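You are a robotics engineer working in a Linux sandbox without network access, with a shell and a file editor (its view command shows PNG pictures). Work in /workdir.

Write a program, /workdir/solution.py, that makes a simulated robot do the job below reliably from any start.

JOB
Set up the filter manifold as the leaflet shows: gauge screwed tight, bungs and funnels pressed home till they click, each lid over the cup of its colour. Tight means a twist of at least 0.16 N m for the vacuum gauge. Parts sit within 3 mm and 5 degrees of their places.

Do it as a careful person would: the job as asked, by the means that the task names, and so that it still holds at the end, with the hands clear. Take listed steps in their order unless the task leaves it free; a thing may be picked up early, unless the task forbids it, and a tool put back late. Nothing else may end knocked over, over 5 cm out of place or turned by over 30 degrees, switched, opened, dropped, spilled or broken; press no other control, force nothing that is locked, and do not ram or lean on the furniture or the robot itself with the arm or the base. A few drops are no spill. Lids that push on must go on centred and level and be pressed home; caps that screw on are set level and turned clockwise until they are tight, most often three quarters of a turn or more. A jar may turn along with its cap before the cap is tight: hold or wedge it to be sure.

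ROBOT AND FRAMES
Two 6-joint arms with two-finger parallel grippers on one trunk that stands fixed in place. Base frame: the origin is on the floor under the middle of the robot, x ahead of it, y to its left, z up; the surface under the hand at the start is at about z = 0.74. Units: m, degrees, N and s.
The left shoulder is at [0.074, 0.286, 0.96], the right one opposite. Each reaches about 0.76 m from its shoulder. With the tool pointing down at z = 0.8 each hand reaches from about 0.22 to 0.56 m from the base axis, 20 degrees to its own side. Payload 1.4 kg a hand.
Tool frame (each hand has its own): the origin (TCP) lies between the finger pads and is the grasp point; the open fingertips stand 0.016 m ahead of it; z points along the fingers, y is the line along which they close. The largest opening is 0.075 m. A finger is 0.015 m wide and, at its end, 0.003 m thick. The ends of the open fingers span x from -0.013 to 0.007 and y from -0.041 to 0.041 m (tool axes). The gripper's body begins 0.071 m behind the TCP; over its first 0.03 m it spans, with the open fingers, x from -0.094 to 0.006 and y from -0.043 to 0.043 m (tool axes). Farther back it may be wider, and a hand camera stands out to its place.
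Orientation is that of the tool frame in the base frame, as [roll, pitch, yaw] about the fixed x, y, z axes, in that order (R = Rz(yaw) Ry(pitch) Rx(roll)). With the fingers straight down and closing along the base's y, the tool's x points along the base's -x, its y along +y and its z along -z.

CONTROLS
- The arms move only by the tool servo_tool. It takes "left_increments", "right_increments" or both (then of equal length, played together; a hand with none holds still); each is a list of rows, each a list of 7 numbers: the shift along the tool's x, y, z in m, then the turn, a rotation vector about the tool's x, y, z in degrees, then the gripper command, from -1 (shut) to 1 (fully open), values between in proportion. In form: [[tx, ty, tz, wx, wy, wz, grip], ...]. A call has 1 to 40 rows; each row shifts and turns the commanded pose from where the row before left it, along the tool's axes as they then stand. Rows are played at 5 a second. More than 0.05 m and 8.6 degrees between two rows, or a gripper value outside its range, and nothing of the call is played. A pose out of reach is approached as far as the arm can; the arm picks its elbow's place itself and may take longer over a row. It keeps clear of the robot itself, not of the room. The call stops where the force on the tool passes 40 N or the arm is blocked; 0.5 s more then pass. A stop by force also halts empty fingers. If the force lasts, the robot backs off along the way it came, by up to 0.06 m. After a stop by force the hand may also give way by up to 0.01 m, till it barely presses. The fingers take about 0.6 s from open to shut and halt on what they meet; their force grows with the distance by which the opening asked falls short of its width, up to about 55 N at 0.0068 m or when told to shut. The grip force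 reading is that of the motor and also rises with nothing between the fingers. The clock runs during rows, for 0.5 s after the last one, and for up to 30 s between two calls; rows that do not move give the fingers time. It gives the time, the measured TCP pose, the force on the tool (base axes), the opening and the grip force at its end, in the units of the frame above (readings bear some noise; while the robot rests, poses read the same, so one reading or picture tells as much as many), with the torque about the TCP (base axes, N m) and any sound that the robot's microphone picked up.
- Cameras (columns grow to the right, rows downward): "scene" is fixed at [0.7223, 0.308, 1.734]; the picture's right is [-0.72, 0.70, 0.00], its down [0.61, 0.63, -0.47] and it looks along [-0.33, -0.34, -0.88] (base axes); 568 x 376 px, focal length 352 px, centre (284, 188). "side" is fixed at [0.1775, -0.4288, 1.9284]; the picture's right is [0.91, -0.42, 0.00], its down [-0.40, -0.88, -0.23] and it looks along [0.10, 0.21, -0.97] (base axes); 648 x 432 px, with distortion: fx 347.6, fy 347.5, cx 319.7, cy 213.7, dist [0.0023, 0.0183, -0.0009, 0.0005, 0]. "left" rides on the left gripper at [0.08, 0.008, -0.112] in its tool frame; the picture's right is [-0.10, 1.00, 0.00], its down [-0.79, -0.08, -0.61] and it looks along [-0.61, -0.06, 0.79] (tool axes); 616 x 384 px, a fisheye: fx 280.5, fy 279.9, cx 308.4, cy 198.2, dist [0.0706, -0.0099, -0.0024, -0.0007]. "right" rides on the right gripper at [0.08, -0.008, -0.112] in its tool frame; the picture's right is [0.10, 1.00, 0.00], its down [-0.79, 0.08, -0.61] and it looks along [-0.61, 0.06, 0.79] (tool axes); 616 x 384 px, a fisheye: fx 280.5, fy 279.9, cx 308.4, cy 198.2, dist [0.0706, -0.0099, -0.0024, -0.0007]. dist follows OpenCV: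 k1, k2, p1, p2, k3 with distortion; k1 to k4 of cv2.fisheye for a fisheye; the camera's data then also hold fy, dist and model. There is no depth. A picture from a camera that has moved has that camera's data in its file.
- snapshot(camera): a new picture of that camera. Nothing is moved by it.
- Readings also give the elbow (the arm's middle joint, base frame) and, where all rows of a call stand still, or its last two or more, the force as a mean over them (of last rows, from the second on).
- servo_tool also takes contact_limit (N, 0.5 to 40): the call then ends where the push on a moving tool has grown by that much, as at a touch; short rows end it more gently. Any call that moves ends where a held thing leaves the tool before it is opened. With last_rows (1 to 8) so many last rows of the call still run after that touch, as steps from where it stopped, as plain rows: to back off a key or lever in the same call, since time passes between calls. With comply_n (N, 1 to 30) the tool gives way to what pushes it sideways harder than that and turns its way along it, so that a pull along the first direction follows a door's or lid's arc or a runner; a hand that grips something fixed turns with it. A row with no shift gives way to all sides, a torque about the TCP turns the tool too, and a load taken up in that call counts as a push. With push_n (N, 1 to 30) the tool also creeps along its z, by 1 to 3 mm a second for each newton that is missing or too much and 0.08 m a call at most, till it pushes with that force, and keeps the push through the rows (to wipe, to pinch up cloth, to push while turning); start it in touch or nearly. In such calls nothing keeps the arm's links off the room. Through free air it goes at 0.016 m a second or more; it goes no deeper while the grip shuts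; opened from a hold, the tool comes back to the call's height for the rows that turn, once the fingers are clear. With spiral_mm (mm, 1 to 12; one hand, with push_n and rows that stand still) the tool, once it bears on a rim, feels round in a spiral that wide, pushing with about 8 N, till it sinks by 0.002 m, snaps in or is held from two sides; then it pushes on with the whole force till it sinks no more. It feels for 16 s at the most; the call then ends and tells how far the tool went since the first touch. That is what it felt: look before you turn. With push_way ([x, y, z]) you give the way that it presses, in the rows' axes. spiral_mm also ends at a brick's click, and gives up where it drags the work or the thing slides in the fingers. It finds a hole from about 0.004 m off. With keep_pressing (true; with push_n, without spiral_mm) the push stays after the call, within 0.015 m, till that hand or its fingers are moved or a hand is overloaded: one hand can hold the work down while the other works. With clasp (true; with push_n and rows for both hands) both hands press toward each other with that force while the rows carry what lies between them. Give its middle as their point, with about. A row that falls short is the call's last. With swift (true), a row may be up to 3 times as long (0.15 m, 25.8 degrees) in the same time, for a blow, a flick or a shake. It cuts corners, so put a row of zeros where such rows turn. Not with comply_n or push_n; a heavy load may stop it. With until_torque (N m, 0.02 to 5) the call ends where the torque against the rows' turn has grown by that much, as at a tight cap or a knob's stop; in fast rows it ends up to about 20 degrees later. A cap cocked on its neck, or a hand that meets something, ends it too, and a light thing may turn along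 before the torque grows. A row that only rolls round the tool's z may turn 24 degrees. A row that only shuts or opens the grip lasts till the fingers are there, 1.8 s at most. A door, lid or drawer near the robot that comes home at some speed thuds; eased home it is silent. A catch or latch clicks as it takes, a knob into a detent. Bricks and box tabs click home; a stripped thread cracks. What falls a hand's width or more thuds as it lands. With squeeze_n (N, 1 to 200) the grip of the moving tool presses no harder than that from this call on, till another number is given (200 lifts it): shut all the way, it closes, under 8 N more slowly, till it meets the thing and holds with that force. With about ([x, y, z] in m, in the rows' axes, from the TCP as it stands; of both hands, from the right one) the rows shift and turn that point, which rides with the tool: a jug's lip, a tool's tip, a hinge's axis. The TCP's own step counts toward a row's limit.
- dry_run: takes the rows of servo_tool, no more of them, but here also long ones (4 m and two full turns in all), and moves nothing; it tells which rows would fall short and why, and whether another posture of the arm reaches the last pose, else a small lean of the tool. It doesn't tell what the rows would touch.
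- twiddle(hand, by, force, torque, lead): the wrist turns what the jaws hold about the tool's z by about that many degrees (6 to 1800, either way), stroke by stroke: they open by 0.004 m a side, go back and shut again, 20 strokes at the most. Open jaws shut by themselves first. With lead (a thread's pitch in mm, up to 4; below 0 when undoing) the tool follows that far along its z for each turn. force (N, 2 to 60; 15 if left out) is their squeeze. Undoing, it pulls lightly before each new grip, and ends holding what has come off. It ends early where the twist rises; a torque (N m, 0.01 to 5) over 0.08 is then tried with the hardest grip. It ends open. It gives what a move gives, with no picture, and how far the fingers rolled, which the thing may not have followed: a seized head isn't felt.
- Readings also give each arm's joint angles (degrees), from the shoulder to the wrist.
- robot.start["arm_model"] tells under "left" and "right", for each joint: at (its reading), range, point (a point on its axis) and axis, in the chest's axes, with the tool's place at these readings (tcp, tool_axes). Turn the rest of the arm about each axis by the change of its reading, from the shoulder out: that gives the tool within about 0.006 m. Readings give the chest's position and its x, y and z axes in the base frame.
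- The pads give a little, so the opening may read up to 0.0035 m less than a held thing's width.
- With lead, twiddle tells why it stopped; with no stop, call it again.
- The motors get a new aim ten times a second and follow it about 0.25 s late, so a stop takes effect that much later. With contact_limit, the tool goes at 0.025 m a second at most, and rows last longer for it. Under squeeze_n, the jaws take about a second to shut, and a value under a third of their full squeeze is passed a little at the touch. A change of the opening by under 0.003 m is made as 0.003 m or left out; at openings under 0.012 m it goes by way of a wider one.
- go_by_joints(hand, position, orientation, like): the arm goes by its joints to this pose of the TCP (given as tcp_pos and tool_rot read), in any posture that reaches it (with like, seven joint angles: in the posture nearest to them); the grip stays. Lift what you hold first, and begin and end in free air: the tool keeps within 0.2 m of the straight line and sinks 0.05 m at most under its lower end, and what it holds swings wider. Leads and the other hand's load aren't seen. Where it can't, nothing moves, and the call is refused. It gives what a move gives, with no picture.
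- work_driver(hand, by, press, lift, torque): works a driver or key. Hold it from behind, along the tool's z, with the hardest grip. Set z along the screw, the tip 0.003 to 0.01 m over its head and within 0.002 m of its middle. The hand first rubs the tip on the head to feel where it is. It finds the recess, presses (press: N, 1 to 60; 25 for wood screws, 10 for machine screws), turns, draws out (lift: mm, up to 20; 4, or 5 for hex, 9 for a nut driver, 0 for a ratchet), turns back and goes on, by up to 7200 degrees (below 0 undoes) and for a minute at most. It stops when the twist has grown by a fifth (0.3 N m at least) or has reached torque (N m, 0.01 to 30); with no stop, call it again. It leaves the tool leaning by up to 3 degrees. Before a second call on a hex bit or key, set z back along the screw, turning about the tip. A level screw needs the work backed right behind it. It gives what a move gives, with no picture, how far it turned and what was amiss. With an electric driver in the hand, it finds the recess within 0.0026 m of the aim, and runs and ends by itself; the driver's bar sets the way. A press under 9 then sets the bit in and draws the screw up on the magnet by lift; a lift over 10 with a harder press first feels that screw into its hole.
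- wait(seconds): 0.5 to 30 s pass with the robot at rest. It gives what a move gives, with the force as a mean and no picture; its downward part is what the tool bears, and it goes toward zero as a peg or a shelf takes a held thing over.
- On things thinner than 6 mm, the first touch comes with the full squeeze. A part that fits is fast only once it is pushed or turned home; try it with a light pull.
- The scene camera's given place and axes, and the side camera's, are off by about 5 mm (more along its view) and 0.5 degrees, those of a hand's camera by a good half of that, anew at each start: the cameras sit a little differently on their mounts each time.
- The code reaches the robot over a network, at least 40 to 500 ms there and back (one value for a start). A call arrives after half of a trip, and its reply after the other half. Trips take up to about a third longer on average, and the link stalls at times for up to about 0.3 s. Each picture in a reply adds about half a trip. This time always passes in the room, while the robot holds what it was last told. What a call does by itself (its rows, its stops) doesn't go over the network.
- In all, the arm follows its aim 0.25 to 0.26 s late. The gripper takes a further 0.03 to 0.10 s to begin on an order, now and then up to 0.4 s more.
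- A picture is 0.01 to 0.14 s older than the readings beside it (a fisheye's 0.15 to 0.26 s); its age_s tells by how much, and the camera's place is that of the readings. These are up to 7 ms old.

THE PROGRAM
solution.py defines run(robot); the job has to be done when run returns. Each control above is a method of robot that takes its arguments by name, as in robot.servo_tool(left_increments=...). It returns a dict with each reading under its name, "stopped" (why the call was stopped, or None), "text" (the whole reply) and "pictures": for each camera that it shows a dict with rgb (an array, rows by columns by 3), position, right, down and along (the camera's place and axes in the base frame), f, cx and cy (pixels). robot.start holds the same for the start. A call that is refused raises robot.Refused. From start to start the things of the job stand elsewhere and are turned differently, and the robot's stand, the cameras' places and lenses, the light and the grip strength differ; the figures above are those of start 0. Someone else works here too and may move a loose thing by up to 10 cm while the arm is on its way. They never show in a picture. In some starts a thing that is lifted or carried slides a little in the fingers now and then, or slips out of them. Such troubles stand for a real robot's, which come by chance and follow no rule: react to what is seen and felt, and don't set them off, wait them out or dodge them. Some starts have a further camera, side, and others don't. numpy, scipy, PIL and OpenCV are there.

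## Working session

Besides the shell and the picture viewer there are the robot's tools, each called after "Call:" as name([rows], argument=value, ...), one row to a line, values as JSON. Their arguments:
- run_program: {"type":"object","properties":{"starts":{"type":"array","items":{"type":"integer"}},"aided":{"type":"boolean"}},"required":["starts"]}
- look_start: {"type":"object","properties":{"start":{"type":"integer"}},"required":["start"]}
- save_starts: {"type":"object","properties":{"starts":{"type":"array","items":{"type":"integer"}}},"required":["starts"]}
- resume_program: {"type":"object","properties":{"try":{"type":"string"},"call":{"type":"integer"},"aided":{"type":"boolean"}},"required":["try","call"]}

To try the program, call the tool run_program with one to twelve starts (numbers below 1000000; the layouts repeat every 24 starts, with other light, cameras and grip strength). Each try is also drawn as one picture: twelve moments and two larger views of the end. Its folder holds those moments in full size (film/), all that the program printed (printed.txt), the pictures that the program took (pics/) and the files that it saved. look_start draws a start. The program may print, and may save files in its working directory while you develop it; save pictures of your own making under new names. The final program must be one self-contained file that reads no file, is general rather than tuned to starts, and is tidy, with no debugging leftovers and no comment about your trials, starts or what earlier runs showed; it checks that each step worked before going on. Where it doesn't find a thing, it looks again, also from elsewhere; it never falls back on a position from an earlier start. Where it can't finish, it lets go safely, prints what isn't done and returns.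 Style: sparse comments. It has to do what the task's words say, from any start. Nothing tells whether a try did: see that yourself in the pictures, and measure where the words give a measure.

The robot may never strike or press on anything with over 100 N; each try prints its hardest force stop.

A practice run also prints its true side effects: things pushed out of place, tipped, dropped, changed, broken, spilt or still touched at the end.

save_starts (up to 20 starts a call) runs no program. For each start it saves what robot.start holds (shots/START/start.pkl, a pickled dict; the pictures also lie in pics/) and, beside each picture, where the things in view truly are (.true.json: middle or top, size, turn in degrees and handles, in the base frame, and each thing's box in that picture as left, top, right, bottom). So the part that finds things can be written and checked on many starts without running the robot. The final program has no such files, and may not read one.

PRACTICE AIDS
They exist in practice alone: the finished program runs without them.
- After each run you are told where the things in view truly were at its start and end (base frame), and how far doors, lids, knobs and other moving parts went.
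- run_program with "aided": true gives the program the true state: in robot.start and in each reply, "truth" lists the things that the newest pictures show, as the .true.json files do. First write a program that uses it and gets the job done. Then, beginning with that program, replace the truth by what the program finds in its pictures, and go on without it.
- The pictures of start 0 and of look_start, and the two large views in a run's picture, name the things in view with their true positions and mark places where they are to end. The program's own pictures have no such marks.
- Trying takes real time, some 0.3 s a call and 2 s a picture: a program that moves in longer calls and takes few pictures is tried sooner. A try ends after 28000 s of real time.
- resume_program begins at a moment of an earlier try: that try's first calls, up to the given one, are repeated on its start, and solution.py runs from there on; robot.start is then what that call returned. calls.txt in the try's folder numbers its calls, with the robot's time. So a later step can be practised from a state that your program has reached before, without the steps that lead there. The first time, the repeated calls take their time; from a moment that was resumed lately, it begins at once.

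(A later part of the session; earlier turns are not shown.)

View /workdir/view/a.png

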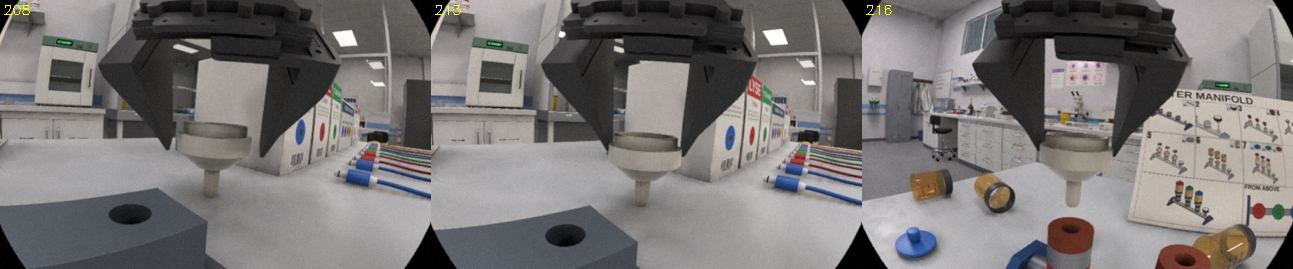

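```bash
cd /workdir && wc -l src/*.py && cat src/h_work.py
```

```text
  127 src/a_geom.py
  206 src/b_body.py
  232 src/c_view.py
  242 src/d_arm.py
  143 src/e_calib.py
  305 src/f_detect.py
  272 src/g_plan.py
  419 src/h_work.py
 1946 total


# ---------------------------------------------------------------- the job

# Viewpoints round each shoulder: bearing, radius, height, and the tool's yaw and pitch.
SURVEY = {
    "left": ((10, 0.26, 0.95, 0, -5), (8, 0.47, 0.94, -10, 12), (-14, 0.52, 0.97, 0, 24), (-10, 0.40, 0.94, -75, 5),
             (-35, 0.50, 0.93, 10, 55), (-38, 0.49, 0.96, 0, 18), (-55, 0.42, 0.94, 70, 8), (-30, 0.35, 0.95, 0, 0),
             (-50, 0.25, 0.96, 0, -3)),
    "right": ((45, 0.25, 0.96, 0, -3), (42, 0.40, 0.94, -70, 5), (25, 0.50, 0.97, 0, 22), (10, 0.36, 0.95, 0, 0),
              (0, 0.48, 0.93, 0, 55), (-2, 0.50, 0.97, 0, 22), (-24, 0.55, 0.96, 0, 26), (-35, 0.44, 0.93, 75, 5),
              (-47, 0.54, 0.97, 0, 25), (-28, 0.35, 0.95, 0, 0), (-60, 0.35, 0.97, 0, 3), (-15, 0.23, 0.96, 0, -3))}
SOFT, GENTLE, FIRM = 12, 20, 40
TIGHT = 0.3
# The greatest lean of the tool at which a part is pressed home without a new grasp.
STEEP_ENOUGH = {"bung": 33, "funnel": 25}
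PATIENCE = 12


def posture(arm, bearing, radius, z, yaw, pitch):
    return arm.ik(flat(shoulder(arm.hand)) + turn(2, bearing) @ [radius, 0, z], tool(bearing + yaw, pitch))[0]


def parked(arm):
    return posture(arm, 49 * SIDE[arm.hand], 0.27, 1.02, 0, 14)


def rise(kind):
    return (SEATS[kind][2] - SEATS[kind][0]) / 1000


class Job:
    """One arm works at a time while the other stays parked."""

    def __init__(self, robot):
        self.arms = [Arm(robot, hand) for hand in SIDE]
        self.arm, self.bench = self.arms[-1], None
        self.setbacks = self.misfits = 0
        self.begun, self.dice = set(), np.random.default_rng(0)

    def survey(self):
        views = []
        self.arm.follow([parked(self.arm)])
        for swerve in (0, 8):
            for arm in self.arms:
                for bearing, *rest in SURVEY[arm.hand]:
                    arm.follow([posture(arm, bearing + swerve, *rest)])
                    views.append(arm.snapshot())
                arm.follow([parked(arm)])
            landmarks = calibrate(self.arms, views)
            manifold = find_manifold(views)
            if manifold:
                return Bench(views, landmarks, manifold)
        raise Trouble("the manifold was not found")

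    def use(self, arm):
        if arm is not self.arm:
            self.travel(parked(self.arm))
            self.arm = arm

    def travel(self, goal):
        arm = self.arm
        for _ in range(3):
            arm.follow(find_path(arm, goal, self.bench.bodies), 0.03 if arm.held else 0.04)
            if norm(arm.pose[0] - arm.fk(goal)[0]) < 0.03:
                return
        raise Trouble("the arm fell short")

    def choose(self, costs):
        """The easiest grasp, by preference for the arm in use; after setbacks others get their turn."""
        if np.isinf(costs.min()):
            raise Trouble("no room for the hand")
        change = [[0.2 * (arm is not self.arm)] for arm in self.arms]
        return np.argmin(costs + change + 0.4 * max(self.setbacks - 1, 0) * self.dice.exponential(size=costs.shape))

    def search(self):
        """Looks over the bench until nothing is missing, beginning near the hand."""
        bench, here, views = self.bench, self.arm.pose[0], []
        points = [(arm, posture(arm, bearing + self.dice.uniform(-4, 4), *rest))
                  for arm in self.arms for bearing, *rest in SURVEY[arm.hand]]
        for arm, q in sorted(points, key=lambda s: norm(s[0].fk(s[1])[0] - here) + 0.2 * (s[0] is not self.arm)):
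            self.use(arm)
            arm.grip = 1
            postures = raised(arm, q)
            self.travel(postures[np.argmax(np.minimum(slack(arm, postures, bench.bodies), 0.028))])
            views.append(arm.look())
            bench.review(views[-1])
            if len(views) > 1:
                bench.find_again(views)
            if not bench.astray and not bench.missing():
                return
        bench.find_missing(views, 0.65 * LIKELY)
        bench.doubted.clear()

    def approach(self, arm, gap, p, R, body, find, checks=0):
        """Brings the hand to a planned pose, which follows the body as each new view finds it."""
        self.use(arm)
        arm.grip = 2 * gap / OPEN - 1
        way = way_out(p, R) if gap else Z
        self.travel(arm.reach(p + HOVER * way, R))
        lowest = 0.0
        for lift in [0.025, 0] + [0] * checks:
            view = arm.look()
            seen = find(view)
            ray = seen.middle - view.p
            seen.move(max(lowest - seen.middle[2], 0) * (Z - flat(ray) / max(-ray[2], norm(flat(ray)))))
            if norm(seen.middle - body.middle) > 0.018:
                raise Trouble(f"a {body.kind} has moved")
            swing = align(flat(body.axis), flat(seen.axis)) if abs(body.axis[2]) < 0.9 else np.eye(3)
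            goal = seen.middle + swing @ (p - body.middle) + lift * way
            if norm(goal - arm.pose[0]) < 0.004:
                break
            if arm.settle(goal, swing @ R, 0.003 if lift else 0.001):
                # The table was met early, so the body is nearer than it looked.
                lowest = min(arm.pose[0][2] - p[2], 0.009) + body.middle[2]
        return seen

    def grasp(self, arm, width, p, R, body, find, squeeze):
        seen = self.approach(arm, opening(width, R), p, R, body, find, checks=2)
        arm.set_gap(0, squeeze_n=squeeze)
        if abs(arm.gap - width) > 0.005:
            arm.set_gap(0)
        if not -0.008 < arm.gap - width < 0.005:
            arm.set_gap(opening(width, R))
            raise Trouble(f"the fingers missed a {body.kind}")
        return seen

    def let_go(self):
        arm = self.arm
        if arm.held and arm.gap > EMPTY:
            arm.lower(2.5, 0.3)
        self.withdraw()

    def withdraw(self):
        arm = self.arm
        arm.held = None
        if arm.gap > EMPTY:
            arm.set_gap(opening(arm.gap, arm.pose[1]))
        p, R = arm.pose
        arm.line(p + np.clip(1.04 - p[2], 0, HOVER) * (way_out(p, R) if arm.gap > EMPTY else Z), step=0.015)

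    def loose_finder(self, part):
        sightings = []

        def find(view):
            if sightings and self.bench.shown(view, part) < 0.45:
                return sightings[-1]
            seen = self.bench.refit(view, part)
            if seen.quality < AGREEING:
                self.bench.forget(part)
                raise Trouble(f"a {part.kind} is not where it was")
            part.move(flat(seen.middle - part.middle), seen.R @ part.R.T, part.middle)
            if not sightings and self.bench.review(view):
                raise Trouble("something nearby has moved")
            sightings.append(seen)
            return seen

        return find

    def seated_finder(self, place):
        def find(view):
            part, slot, _ = self.bench.inspect(view, place)
            if not part or norm(flat(part.p - slot.p)) > 0.014:
                self.bench.reopen(place, part)
            return slot if part.kind == "gauge" else part

        return find

    def pick(self, part, arm, width, p, R):
        squeeze, aside = SOFT if part.kind == "bung" else GENTLE, (part.middle - p) @ R[:, 1]
        seen = self.grasp(arm, width, p, R, part.at(part.p), self.loose_finder(part), squeeze)
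        p, R = arm.pose
        seen.move(R[:, 1] * (aside + (p - seen.middle) @ R[:, 1]))
        self.bench.loose.remove(part)
        fit([arm.look()], [seen], [TRUNK, *self.bench.bodies], [2, 2, 0, 1, 1, 3], pivot=p)
        arm.hold(seen)
        arm.heard = ""
        arm.line(p + HOVER * way_out(p, R), step=0.015)

    def drag(self, part, arm, p, R, shift):
        self.approach(arm, 0, p + 0.008 * Z, R, part.at(part.p), self.loose_finder(part))
        self.bench.loose.remove(part)
        if arm.lower(3, 0.02):
            arm.line(arm.pose[0] + shift, step=0.004, **arm.pressing(4))
        self.withdraw()

    def set_down(self, target, R):
        arm = self.arm
        way = way_out(*arm.bringing(target, R, 0))
        self.travel(arm.reach(*arm.bringing(target, R, HOVER * way)))
        arm.check_load(arm.look())
        arm.settle(*arm.bringing(target, R, 0.008 * way), 0.002)
        arm.lower(2.5, 0.014)
        self.bench.loose.append(target.at(target.p + flat(arm.load.p - target.p)))
        self.withdraw()

    def insert(self, place, R):
        arm, kind = self.arm, place[0]
        home, entered, _ = np.divide(SEATS[kind], 1000)
        self.travel(arm.reach(*arm.bringing(self.bench.slot(*place), R, (rise(kind) + 0.028) * Z)))
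        view = arm.look()
        slot = self.bench.sight(view, place, [arm.check_load(view)])
        # A single view is least sure of the distance, so a part that rides on the rim is tried nearer and farther.
        frame = turn(2, heading(slot.p - view.p))
        for offset in ((0, 0), (2.5, 0), (-2.5, 0), (0, 2), (0, -2), (5, 0), (-5, 0)):
            arm.line(*arm.bringing(slot, R, (rise(kind) + 0.012) * Z), 0.01)
            view = arm.look()
            slot = self.bench.sight(view, place, [arm.check_load(view)])
            arm.settle(*arm.bringing(slot, R, frame @ [*offset, 4] / 1000 + rise(kind) * Z))
            bearing = arm.lower(7 if kind == "bung" else 3.5, rise(kind) + 0.011)
            if "snap" in arm.heard or bearing and arm.load.p[2] - slot.p[2] < entered - home:
                self.bench.seated.append(place)
                return
            if not bearing:
                break
        self.misfits += 1
        raise Trouble(f"a {kind} would not go in")

    def click(self, forces):
        for force in forces:
            if "snap" not in self.arm.heard:
                self.arm.press(force, 1.2)

    def carry(self, start, stop, place=None):
        choice = self.choose(start.costs + stop.costs)
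        arm, _, _, R = stop.hold(choice)
        self.pick(start.body, *start.hold(choice))
        try:
            if not place:
                return self.set_down(stop.body, R)
            self.insert(place, R)
        except Trouble:
            if arm.held:
                arm.set_gap(0)
            if arm.held and arm.gap > EMPTY:
                arm.line(arm.pose[0] + 0.04 * Z)
                self.set_down(start.body, start.hold(choice)[3])
            raise
        if angle(R[:, 2], -Z) < STEEP_ENOUGH.get(place[0], -1):
            arm.set_gap(0, squeeze_n=FIRM)
            self.click((10, 18, 23))
        if "snap" in arm.heard and place[0] in STEEP_ENOUGH:
            self.bench.done.append(place)
        self.withdraw()

    def hold_at(self, place):
        stop = Stop(self.arms, self.bench.slot(*place), self.bench.neighbours(place), 0.003)
        return *stop.hold(self.choose(stop.costs)), stop.body

    def press_home(self, place):
        """Presses a bung with the fingertips, a funnel in a firm grasp."""
        arm, width, p, R, part = self.hold_at(place)
        arm.heard = ""
        if part.kind == "bung":
            self.approach(arm, 0.022, part.top + 0.005 * Z - R @ FINGERTIP, R, part, self.seated_finder(place))
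            arm.lower(5, 0.02)
        else:
            self.grasp(arm, width, p, R, part, self.seated_finder(place), GENTLE)
            arm.set_gap(0, squeeze_n=FIRM + 5 * self.setbacks)
        self.click((12, 19, 25, 30))
        self.withdraw()
        return "snap" in arm.heard

    def screw(self, place):
        gauge = self.bench.slot(*place)
        width, gap, grip_at = GRIPS["gauge"][0][0] / 1000, 0.062, 0.031 * Z
        arm, frames = longest_stroke(self.arms, gauge, grip_at, gap, self.bench.neighbours(place))
        p = grip_at + self.grasp(arm, width, gauge.p + grip_at, frames[0], gauge, self.seated_finder(place), FIRM).p
        stroke, stops = arm.ik(p + 0 * frames[:, 0], frames)[0], 0
        for _ in range(int(2600 / (STROKE_STEP * len(frames))) + 2):
            stops = stops + 1 if arm.follow(stroke[1:], until_torque=TIGHT, **arm.pressing(3)) else 0
            if stops == 2:
                break
            arm.set_gap(gap)
            arm.follow(stroke[norm(stroke - arm.joints).argmin()::-1])
            arm.settle(p, frames[0], 0.0012)
            arm.set_gap(0)
        self.withdraw()
        return stops == 2

    def centre(self, place):
        """Nips a disc across the line that it was last held along, which brings it off its support's rim."""
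        disc = self.bench.slot(*place)
        arm, frames = longest_stroke(self.arms, disc, 0.0245 * Z, 0.066, self.bench.neighbours(place))
        for _ in range(3):
            R = frames[np.argmin(np.maximum(abs(frames[:, :, 1] @ self.arm.pose[1][:, 1]), 0.1))]
            self.approach(arm, 0.066, disc.p + 0.0245 * Z, R, disc, self.seated_finder(place))
            for gap in (0.05, 0.0395):
                arm.set_gap(gap)
            self.withdraw()
            present, _, straight = self.bench.inspect(arm.look(), place)
            if straight:
                break
        return bool(present)

    def inspect(self, place):
        p, R = self.arm.pose
        if norm(flat(p - self.bench.slot(*place).p)) > 0.06 or angle(R[:, 2], -Z) > 45:
            arm, _, p, R, _ = self.hold_at(place)
            self.use(arm)
            self.travel(arm.reach(p + HOVER * Z, R))
        return self.bench.inspect(self.arm.look(), place)

    def secure(self, place):
        """Finishes a part that has been set at its place, and checks how it sits."""
        finish = {"gauge": self.screw, "bung": self.press_home, "disc": self.centre, "funnel": self.press_home}
        if not (place[0] in finish and finish[place[0]](place)):
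            part, _, straight = self.inspect(place)
            if not straight:
                self.bench.reopen(place, part)
            if place[0] in finish:
                raise Trouble(f"a {place[0]} did not come home")
        self.bench.done.append(place)

    def check_stacks(self):
        """Makes sure that the topmost part over each cup is still there."""
        for place in {index: (kind, index) for kind, index in PLACES[1:] if (kind, index) in self.bench.done}.values():
            part, _, straight = self.inspect(place)
            if not part or place[0] == "lid" and not straight:
                self.bench.reopen(place, part)

    def start_of(self, part):
        return Stop(self.arms, part, without(self.bench.bodies, part))

    def goal_of(self, place):
        slot = self.bench.slot(*place)
        return Stop(self.arms, slot, self.bench.clear_of(place), rise(place[0]) + 0.005, [slot.p - 0.057 * Z])

    def shift_aside(self, part):
        goal = self.goal_of(self.bench.open_places(part.kind)[0])
        cost, route = find_route(self.bench, self.start_of(part), goal, direct=False)
        if np.isfinite(cost):
            self.carry(*route[:2])
        return np.isfinite(cost)

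    def make_room(self):
        """Moves a part out of a spot that the growing stacks would shut off; tells whether there was one."""
        bench, order = self.bench, list(SEATS)
        for part in around(bench.loose, bench.manifold.middle, 0.3):
            step = order.index(part.kind)
            later = [body for body in without(bench.loose, part) if order.index(body.kind) >= step]
            stacks = [bench.slot(*place) for place in PLACES if order.index(place[0]) <= step]
            then = Stop(self.arms, part, bench.fixed + [bench.manifold] + stacks + later).costs.min()
            if then > HOP and self.start_of(part).costs.min() + HOP < then and self.shift_aside(part):
                return True
        return False

    def bring(self, kind):
        """Takes the most awkward part of this kind to its place, or a step nearer."""
        goals = {place: self.goal_of(place) for place in self.bench.open_places(kind)}
        starts = [self.start_of(part) for part in self.bench.loose if part.kind == kind]
        if not starts:
            self.setbacks += 3
            raise Trouble(f"a {kind} was not found")
        for start in sorted(starts, key=lambda stop: (stop.body.p[2] < TABLE + 0.05, -stop.costs.min())):
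            place = min((place for place in goals if goals[place].body.colour == start.body.colour),
                        key=lambda place: best_route(start, [], goals[place])[0] - 2 * min(goals[place].costs.min(), 9))
            cost, route = find_route(self.bench, start, goals[place])
            if np.isfinite(cost):
                return self.carry(*route[:2], place if len(route) == 2 else None)
        part = starts[self.setbacks % len(starts)].body
        if not any(map(self.shift_aside, around(without(self.bench.loose, part), part.middle, 0.08))):
            plan = find_drag(self.arms, part, without(self.bench.bodies, part))
            if not plan:
                self.bench.forget(part)
                raise Trouble(f"a {kind} is out of reach")
            self.drag(part, *plan)

    def step(self, kind):
        """Does the next thing for the parts of this kind."""
        bench = self.bench
        if bench.astray or any(name == kind or self.setbacks == 1 for name, _ in bench.missing()):
            self.search()
        waiting = without(bench.seated, *bench.done)
        if waiting:
            self.secure(waiting[0])
        elif self.misfits >= 2:
            self.misfits = 0
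            self.check_stacks()
        elif kind in self.begun or not self.make_room():
            self.begun.add(kind)
            self.bring(kind)
        if not self.undone():
            self.check_stacks()

    def undone(self):
        return [place for place in PLACES if not self.bench or place not in self.bench.done]

    def work(self):
        self.bench = self.survey()
        for count in range(len(PLACES)):
            self.setbacks = self.misfits = 0
            for _ in range(2 * PATIENCE):
                try:
                    self.step(self.undone()[0][0])
                except Trouble:
                    self.setbacks += 1
                    if self.setbacks >= PATIENCE:
                        raise
                    with contextlib.suppress(Trouble):
                        self.let_go()
                if len(self.bench.done) > count:
                    break
            else:
                raise Trouble("no headway")


def run(robot):
    job = Job(robot)
    try:
        job.work()
    except Trouble as trouble:
        names = [kind if kind == "gauge" else f"{kind} over the {COLOURS[index]} cup" for kind, index in job.undone()]
        print(f"Gave up: {trouble}. Not done: {', '.join(names)}.")
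        with contextlib.suppress(Trouble):
            job.let_go()
    if job.bench:
        with contextlib.suppress(Trouble):
            job.travel(parked(job.arm))
```

```bash
cd /workdir && cat src/g_plan.py
```

```text
# ---------------------------------------------------------------- keeping clear

def hand_balls():
    """Balls that fill the shut hand: place and radius, the room that each needs (mm), and its finger's side."""
    balls = []
    for z in (16, 10, 3, -6, -15, -25, -35, -45, -55, -64):
        low, high, thickness = (np.interp(z, FINGER[:, 0], column) for column in FINGER.T[1:])
        spots = [(x, thickness) for x in np.linspace(low, high, int((high - low) / 14) + 2)] + [(low, 0), (high, 0)]
        balls += [(x, side * y, z, 0, 2.5 - 0.06 * z, side) for x, y in spots for side in (-1, 1)]
    balls += [(*spot, 14, 7, 0) for spot in box((-84, -57, -31, -4), (-32, -11, 11, 32), (-78, -98))]
    balls += [(-44, 0, z, 33, 8, 0) for z in (-120, -145, -170, -190)]
    balls += [(x, 0, -128, 14, 5, 0) for x in (5, 28, 50, 70)] + [(92, y, -126, 22, 6, 0) for y in (-8, 8)]
    return np.array(balls) / [1000, 1000, 1000, 1000, 1000, 1]


BALLS = hand_balls()
# The forearm's and the wrist's balls, as shares of the last three joints' points and of the wrist motor's axis.
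LINKS = np.array([(1 - s, s, 0, 0) for s in np.linspace(0.3, 1, 7)]
                 + [(0, 0.5, 0.5, 0), (0, 0, 1, 0.035), (0, 0, 1, 0.075)])
RADII = np.r_[BALLS[:, 3], [0.044] * len(LINKS)]
NEEDS = np.r_[BALLS[:, 4], [0.008] * len(LINKS)]
HOVER = 0.07


def arm_balls(arm, q, gap):
    p, R, joints, axes = arm.chain(q)
    local = BALLS[:, :3] + np.multiply.outer(gap, BALLS[:, 5:] * Y / 2)
    links = LINKS @ np.concatenate([joints[:, 2:5], SIDE[arm.hand] * axes[:, 4:5]], 1)
    return np.concatenate([p[:, None] + local @ R.transpose(0, 2, 1), links], 1)


def clearance(points, bodies, reach, floor=TABLE - 0.003):
    """How far each point is from the floor and from the bodies; right up to the given reach."""
    least = (points[..., 2] - floor).ravel()
    reach, spots = np.broadcast_to(reach, points.shape[:-1]).ravel(), points.reshape(-1, 3)
    low, high = np.float32(spots.T - reach).copy(), np.float32(spots.T + reach).copy()
    for body in bodies:
        corners = np.float32(body.corners)[:, :, None]
        near = np.nonzero(np.all((high > corners.min(0)) & (low < corners.max(0)), 0))[0]
        if len(near):
            least[near] = np.minimum(least[near], body.distance(spots[near]))
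    return least.reshape(points.shape[:-1])


def slack(arm, q, bodies, floor=TABLE - 0.003, gap=None):
    """For each posture, the room that the arm and its load have to spare."""
    points, sizes = arm_balls(arm, q, arm.gap if gap is None else gap), RADII + NEEDS
    if arm.held:
        p, R = arm.fk(q)
        points = np.concatenate([points, p[:, None] + arm.held.corners[::2] @ R.transpose(0, 2, 1)], 1)
        sizes = np.r_[sizes, np.zeros(points.shape[1] - len(sizes))]
    return np.min(clearance(points, [TRUNK, *bodies], sizes + 0.03, floor) - sizes, 1)


def raised(arm, q):
    """Postures above and behind the given one, the nearest first."""
    p, R = arm.fk(q)
    lift, back = np.array([(z, r) for z in (0, 0.04, 0.08, 0.13, 0.19, 0.26) for r in (0, 0.07, 0.16)]).T[:, :, None]
    shifts = lift * Z - back * unit(flat(p - shoulder(arm.hand)))
    postures = arm.ik(p + shifts[np.argsort(norm(shifts))], R + 0 * lift[:, None])[0]
    low, high = limits(arm.zero)
    return np.clip(postures, low + [2, 2, 28, 2, 2, 2], high - 2)


def find_path(arm, goal, bodies):
    """Postures that lead to the goal, well above the bench except near both ends."""
    start = arm.joints
    ends = arm.fk(np.array([start, goal]))[0]
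    given = np.minimum(slack(arm, np.array([start, goal]), bodies), 0.004) - 0.003

    def free(q):
        away = norm(arm.fk(q)[0][:, None] - ends)
        floor = TABLE - 0.003 + np.clip(0.4 * away.min(1, keepdims=True) - 0.01, 0, 0.06)
        return slack(arm, q, bodies, floor) > np.minimum((given + 0.2 * away).min(1), 0.02)

    nodes = np.vstack([raised(arm, q) for q in (start, (start + goal) / 2, goal)])
    nodes = np.vstack([start, goal, nodes[free(nodes)]])
    marks = arm_balls(arm, nodes, arm.gap)[:, ::12]
    lengths = norm(marks[:, None] - marks).max(2) + 0.01
    checked = set()
    while True:
        total, onward = dijkstra(lengths, indices=1, return_predecessors=True)
        if np.isinf(total[0]):
            raise Trouble("no free way for the arm")
        path = [0]
        while path[-1] != 1:
            path.append(onward[path[-1]])
        legs = set(zip(path, path[1:])) - checked
        if not legs:
            return nodes[path[1:]]
        for a, b in legs:
            if free(np.linspace(nodes[a], nodes[b], int(lengths[a, b] / 0.012) + 2)).all():
                checked.add((a, b))
            else:
                lengths[a, b] = lengths[b, a] = 0


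# ---------------------------------------------------------------- choosing grasps

# Where each kind can be held: width, height of the fingers' lowest point and depth in the fingers (mm),
# the tool's roll and a cost. Rolled by 90 degrees, the fingers reach farthest and pinch a support's near edge.
GRIPS = {"gauge": [(48, 16, 4, 0, 0)], "bung": [(38, 18.5, 11, 0, 0)], "disc": [(40, 1.5, 12, 0, 0)],
         "support": [(54, 35, 7, 0, 0), (54, 39, 10, 0, 0.6), (54, 38, 7, -15, 1), (54, 38, 7, 15, 1),
                     (25, 33, 26, 90, 3)],
         "funnel": [(55.5, 45, 0, 0, 0), (55.5, 30, 0, 0, 0.1), (55.5, 58, 8, 0, 0.4), (55.5, 4, 8, 0, 1)],
         "lid": [(17.5, 13, 8, 0, 0), (58, 2, 10, 0, 1)]}
HOP = 1.5
STROKE_STEP = 6


class Grasps:
    """Tool poses in a part's frame: one row for each grip and lean, one column for each heading."""

    def __init__(self, kind):
        width, floor, depth, roll, self.cost, lean = np.transpose(
            [(*grip, lean) for grip in GRIPS[kind] for lean in range(-180, 180, 6)
             if grip[3] < 90 or 66 <= abs(lean) <= 78])
        height = floor + (16 - depth) * abs(np.cos(np.radians(lean))) + 6 * abs(np.sin(np.radians(lean)))
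        self.width, self.slant = width / 1000, np.where(roll < 90, 0.7, 1)[:, None]
        self.R = tool(np.arange(0, 360, 12), lean[:, None]) @ turn(2, roll[:, None])
        self.p = (height[:, None, None] * Z - depth[:, None, None] * self.R[..., 2]) / 1000


GRASPS = {kind: Grasps(kind) for kind in GRIPS}


def opening(width, R):
    """The gap that leaves room round a part; the hand's height is least certain."""
    return np.minimum(width + 0.014 + 0.012 * R[..., 2, 1] ** 2, OPEN)


def way_out(p, R):
    """The way along which open fingers come free: upward, and away from the robot's beam."""
    up = Z + X * np.clip((0.22 - p[..., :1]) / 0.04, 0, 1)
    return unit(up - R[..., 1] * np.sum(up * R[..., 1], -1, keepdims=True))


def posture_costs(arm, p, R, rise=0.0, slant=0.7):
    """How awkward each tool pose is for the arm; infinite where it is out of reach."""
    q, margin = arm.ik(p, R)
    above, spare = arm.ik(p + rise * Z, R)
    margin = np.min([margin, spare, above[..., 3] + 80], 0)
    cost = (0.4 * (angle(R[..., 2], -Z) / 45) ** 2 + 3 * R[..., 2, 1] ** 2 + 0.1 * (q[..., 5] / 100) ** 2
            + 0.2 * (q[..., 4] / 60 - 1.5) ** 2 + 0.3 * np.maximum(1 - margin / 6, 0) ** 2)
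    return np.where((margin > 1) & (R[..., 2, 2] < 0.2) & (abs(R[..., 2, 1]) < slant), cost, np.inf)


def room_costs(arm, p, R, gap, body, others, blindness=1):
    """How cramped the hand is at each pose round the body, and on its way there."""
    balls, way = arm_balls(arm, arm.ik(p, R)[0], gap), way_out(p, R)[:, None]
    others, room = [TRUNK, *around(others, body.p, 0.3)], np.full(len(p), 3.0)
    for lift in np.linspace(0, HOVER, 4):
        alive = room > 1
        spare = clearance(balls[alive] + lift * way[alive], others, RADII + 3 * NEEDS) - RADII
        room[alive] = np.minimum(room[alive], np.min(spare / NEEDS, 1, initial=3))
    room[clearance(balls, [body], 0.002).min(1) < 0.001] = 0
    blind = clearance(np.linspace(p + R @ arm.mount[0], body.middle, 10)[1:-2], others, 0.002).min(0) < 0.001
    return np.where(room > 1, (3 - room) ** 2 / 2 + blindness * blind, np.inf)


def view_costs(arm, p, R, point):
    """How far beyond the near edge of the hand's picture the point lies at each tool pose."""
    seen = (np.einsum("...i,...ij", point - p, R) - arm.mount[0]) @ arm.mount[1]
    return 0.4 * np.maximum(np.degrees(np.arctan2(-seen[..., 1], seen[..., 2])) - 35, 0)


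class Stop:
    """A part at one pose, with each arm's best way to hold it there by each grasp."""

    def __init__(self, arms, body, others, rise=0.0, watched=()):
        self.arms, self.body, self.grasps = arms, body, GRASPS[body.kind]
        frame = turn(2, heading(body.axis)) @ turn(1, angle(body.axis, Z))
        self.p, self.R = body.p + self.grasps.p @ frame.T, frame @ self.grasps.R
        costs = np.full((len(arms), *self.p.shape[:2]), np.inf)
        for arm, cost in zip(arms, costs):
            least = posture_costs(arm, self.p, self.R, rise, self.grasps.slant)
            least += sum(view_costs(arm, self.p, self.R, point) for point in watched)
            rank = least.argsort(1).argsort(1)
            for first, last in ((0, 1), (1, 5), (5, 99)):
                todo = np.nonzero((rank >= first) & (rank < last) & (least < cost.min(1, keepdims=True) - 0.05))
                gaps = opening(self.grasps.width[todo[0]], self.R[todo])
                cost[todo] = least[todo] + room_costs(arm, self.p[todo], self.R[todo], gaps, body, others)
        self.costs, self.headings = costs.min(2) + self.grasps.cost / 2, costs.argmin(2)

    def hold(self, choice):
        """Arm, width and tool pose for an index into the costs."""
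        hand, grasp = np.unravel_index(choice, self.costs.shape)
        pose = grasp, self.headings[hand, grasp]
        return self.arms[hand], self.grasps.width[grasp], self.p[pose], self.R[pose]


def longest_stroke(arms, body, grip_at, gap, others):
    """The arm and the tool frames that turn an upright part farthest clockwise in one grasp."""
    strokes = []
    for arm, lean in ((arm, lean) for arm in arms for lean in (0, 12, 24, 36)):
        R = tool(heading(body.p - shoulder(arm.hand)) + np.arange(108, -109, -STROKE_STEP), lean)
        p = np.tile(body.p + grip_at, (len(R), 1))
        bad = np.isinf(posture_costs(arm, p, R)) | (room_costs(arm, p, R, gap, body, others, blindness=0) > 0.3)
        for run in np.split(np.arange(len(R)), np.nonzero(bad)[0]):
            strokes.append((np.sum(~bad[run]) / (1 + lean / 8), arm, R[run[~bad[run]]]))
    _, arm, frames = max(strokes, key=lambda stroke: stroke[0])
    if len(frames) < 6:
        raise Trouble(f"no room to turn the {body.kind}")
    return arm, frames


def free_spots(bench, others, count):
    """Roomy spots on the table, within both arms' reach where possible."""
    spots = BENCH[::3, ::3].reshape(-1, 3)
    inside = -np.max(spots[:, :2] @ bench.area.equations[:, :2].T + bench.area.equations[:, 2], 1)
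    spots = spots[(inside > -0.01) & (spots[:, 0] > 0.25)]
    room = np.minimum(clearance(spots + 0.03 * Z, others, 0.1, 0), 0.09)
    reaches = np.array([norm(flat(spots - shoulder(hand))) for hand in SIDE])
    worth = np.where(room > 0.05, room - 0.3 * np.maximum(reaches.max(0), 0.5) - np.maximum(reaches.min(0), 0.42), -9)
    chosen = []
    while len(chosen) < count and worth.max() > -9:
        chosen.append(spots[worth.argmax()])
        worth[norm(spots - chosen[-1]) < 0.06] = -9
    return chosen


def best_route(start, relays, goal, direct=True):
    """The cost and the stops of the cheapest way to carry a part, with a new grasp at each stop."""
    stops = [start, *relays, goal]
    costs = np.array([stop.costs.ravel() for stop in stops])
    links = np.nan_to_num(np.min(costs[:, None] + costs, 2) + HOP, posinf=0)
    links[-1, 0] *= direct
    total, onward = dijkstra(links, indices=len(stops) - 1, return_predecessors=True)
    route = [0]
    while onward[route[-1]] >= 0:
        route.append(onward[route[-1]])
    return total[0], [stops[i] for i in route]


def find_drag(arms, part, others):
    """The arm, the tool pose and the shift by which a fingertip draws a part toward a spot within grasp."""
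    arm = min(arms, key=lambda arm: norm(part.p - shoulder(arm.hand)))
    bearing = heading(part.p - shoulder(arm.hand))
    yaw, pitch, roll = np.reshape(np.meshgrid(range(-18, 19, 6), range(30, 76, 3), [60, 84, 102]), (3, -1))
    R = np.concatenate([tool(bearing + yaw, pitch) @ turn(2, side * roll) for side in (-1, 1)])
    heights = part.corners[:, 2]
    p = part.corners[heights > heights.max() - 0.001].mean(0) - R @ FINGERTIP
    reaching = np.minimum(*(arm.ik(p + lift * Z, R)[1] for lift in (-0.006, 0.03))) > 2
    p, R = p[reaching], R[reaching]
    for length in (0.05, 0.08, 0.11, 0.14) if len(p) else ():
        for veer in (0, 20, -20, 40, -40, 60, -60):
            steps = np.linspace(0, -length * turn(2, bearing + veer)[:, 0], 8)
            if (clearance(part.middle + steps[2:], others, 0.06, 0).min() > part.shape.size + 0.006
                    and Stop(arms, part.at(part.p + steps[-2]), others).costs.min() < HOP):
                room = np.minimum.accumulate([np.where(margin > 1, slack(arm, q, others, gap=0), -1)
                                              for q, margin in (arm.ik(p + step, R) for step in steps)])
                last = np.sum(room.max(1) > 0) - 1
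                if last > 1:
                    best = np.argmax(np.minimum(room[last], 0.005) - 0.001 * R[:, 2, 2])
                    return arm, p[best], R[best], steps[last]
    return None


def find_route(bench, start, goal, direct=True):
    """The direct way if it is easy, else one by way of the table."""
    part, relays = start.body, []
    others = without(bench.bodies, part) + [bench.slot(*place) for place in PLACES if place not in bench.seated]
    cost, route = best_route(start, relays, goal, direct)
    lying = [(tilt, yaw) for tilt in RESTS[part.kind] if tilt % 180 for yaw in range(0, 360, 30)]
    for enough, count, poses in ((2 * HOP + 0.3, 6, [(0, 0)]), (3 * HOP + 1, 3, lying[:12])):
        if cost > enough:
            relays += [Stop(start.arms, resting(part.kind, spot, *pose, part.colour), others)
                       for spot in free_spots(bench, others, count) for pose in poses]
            cost, route = best_route(start, relays, goal, direct)
    return cost, route
```

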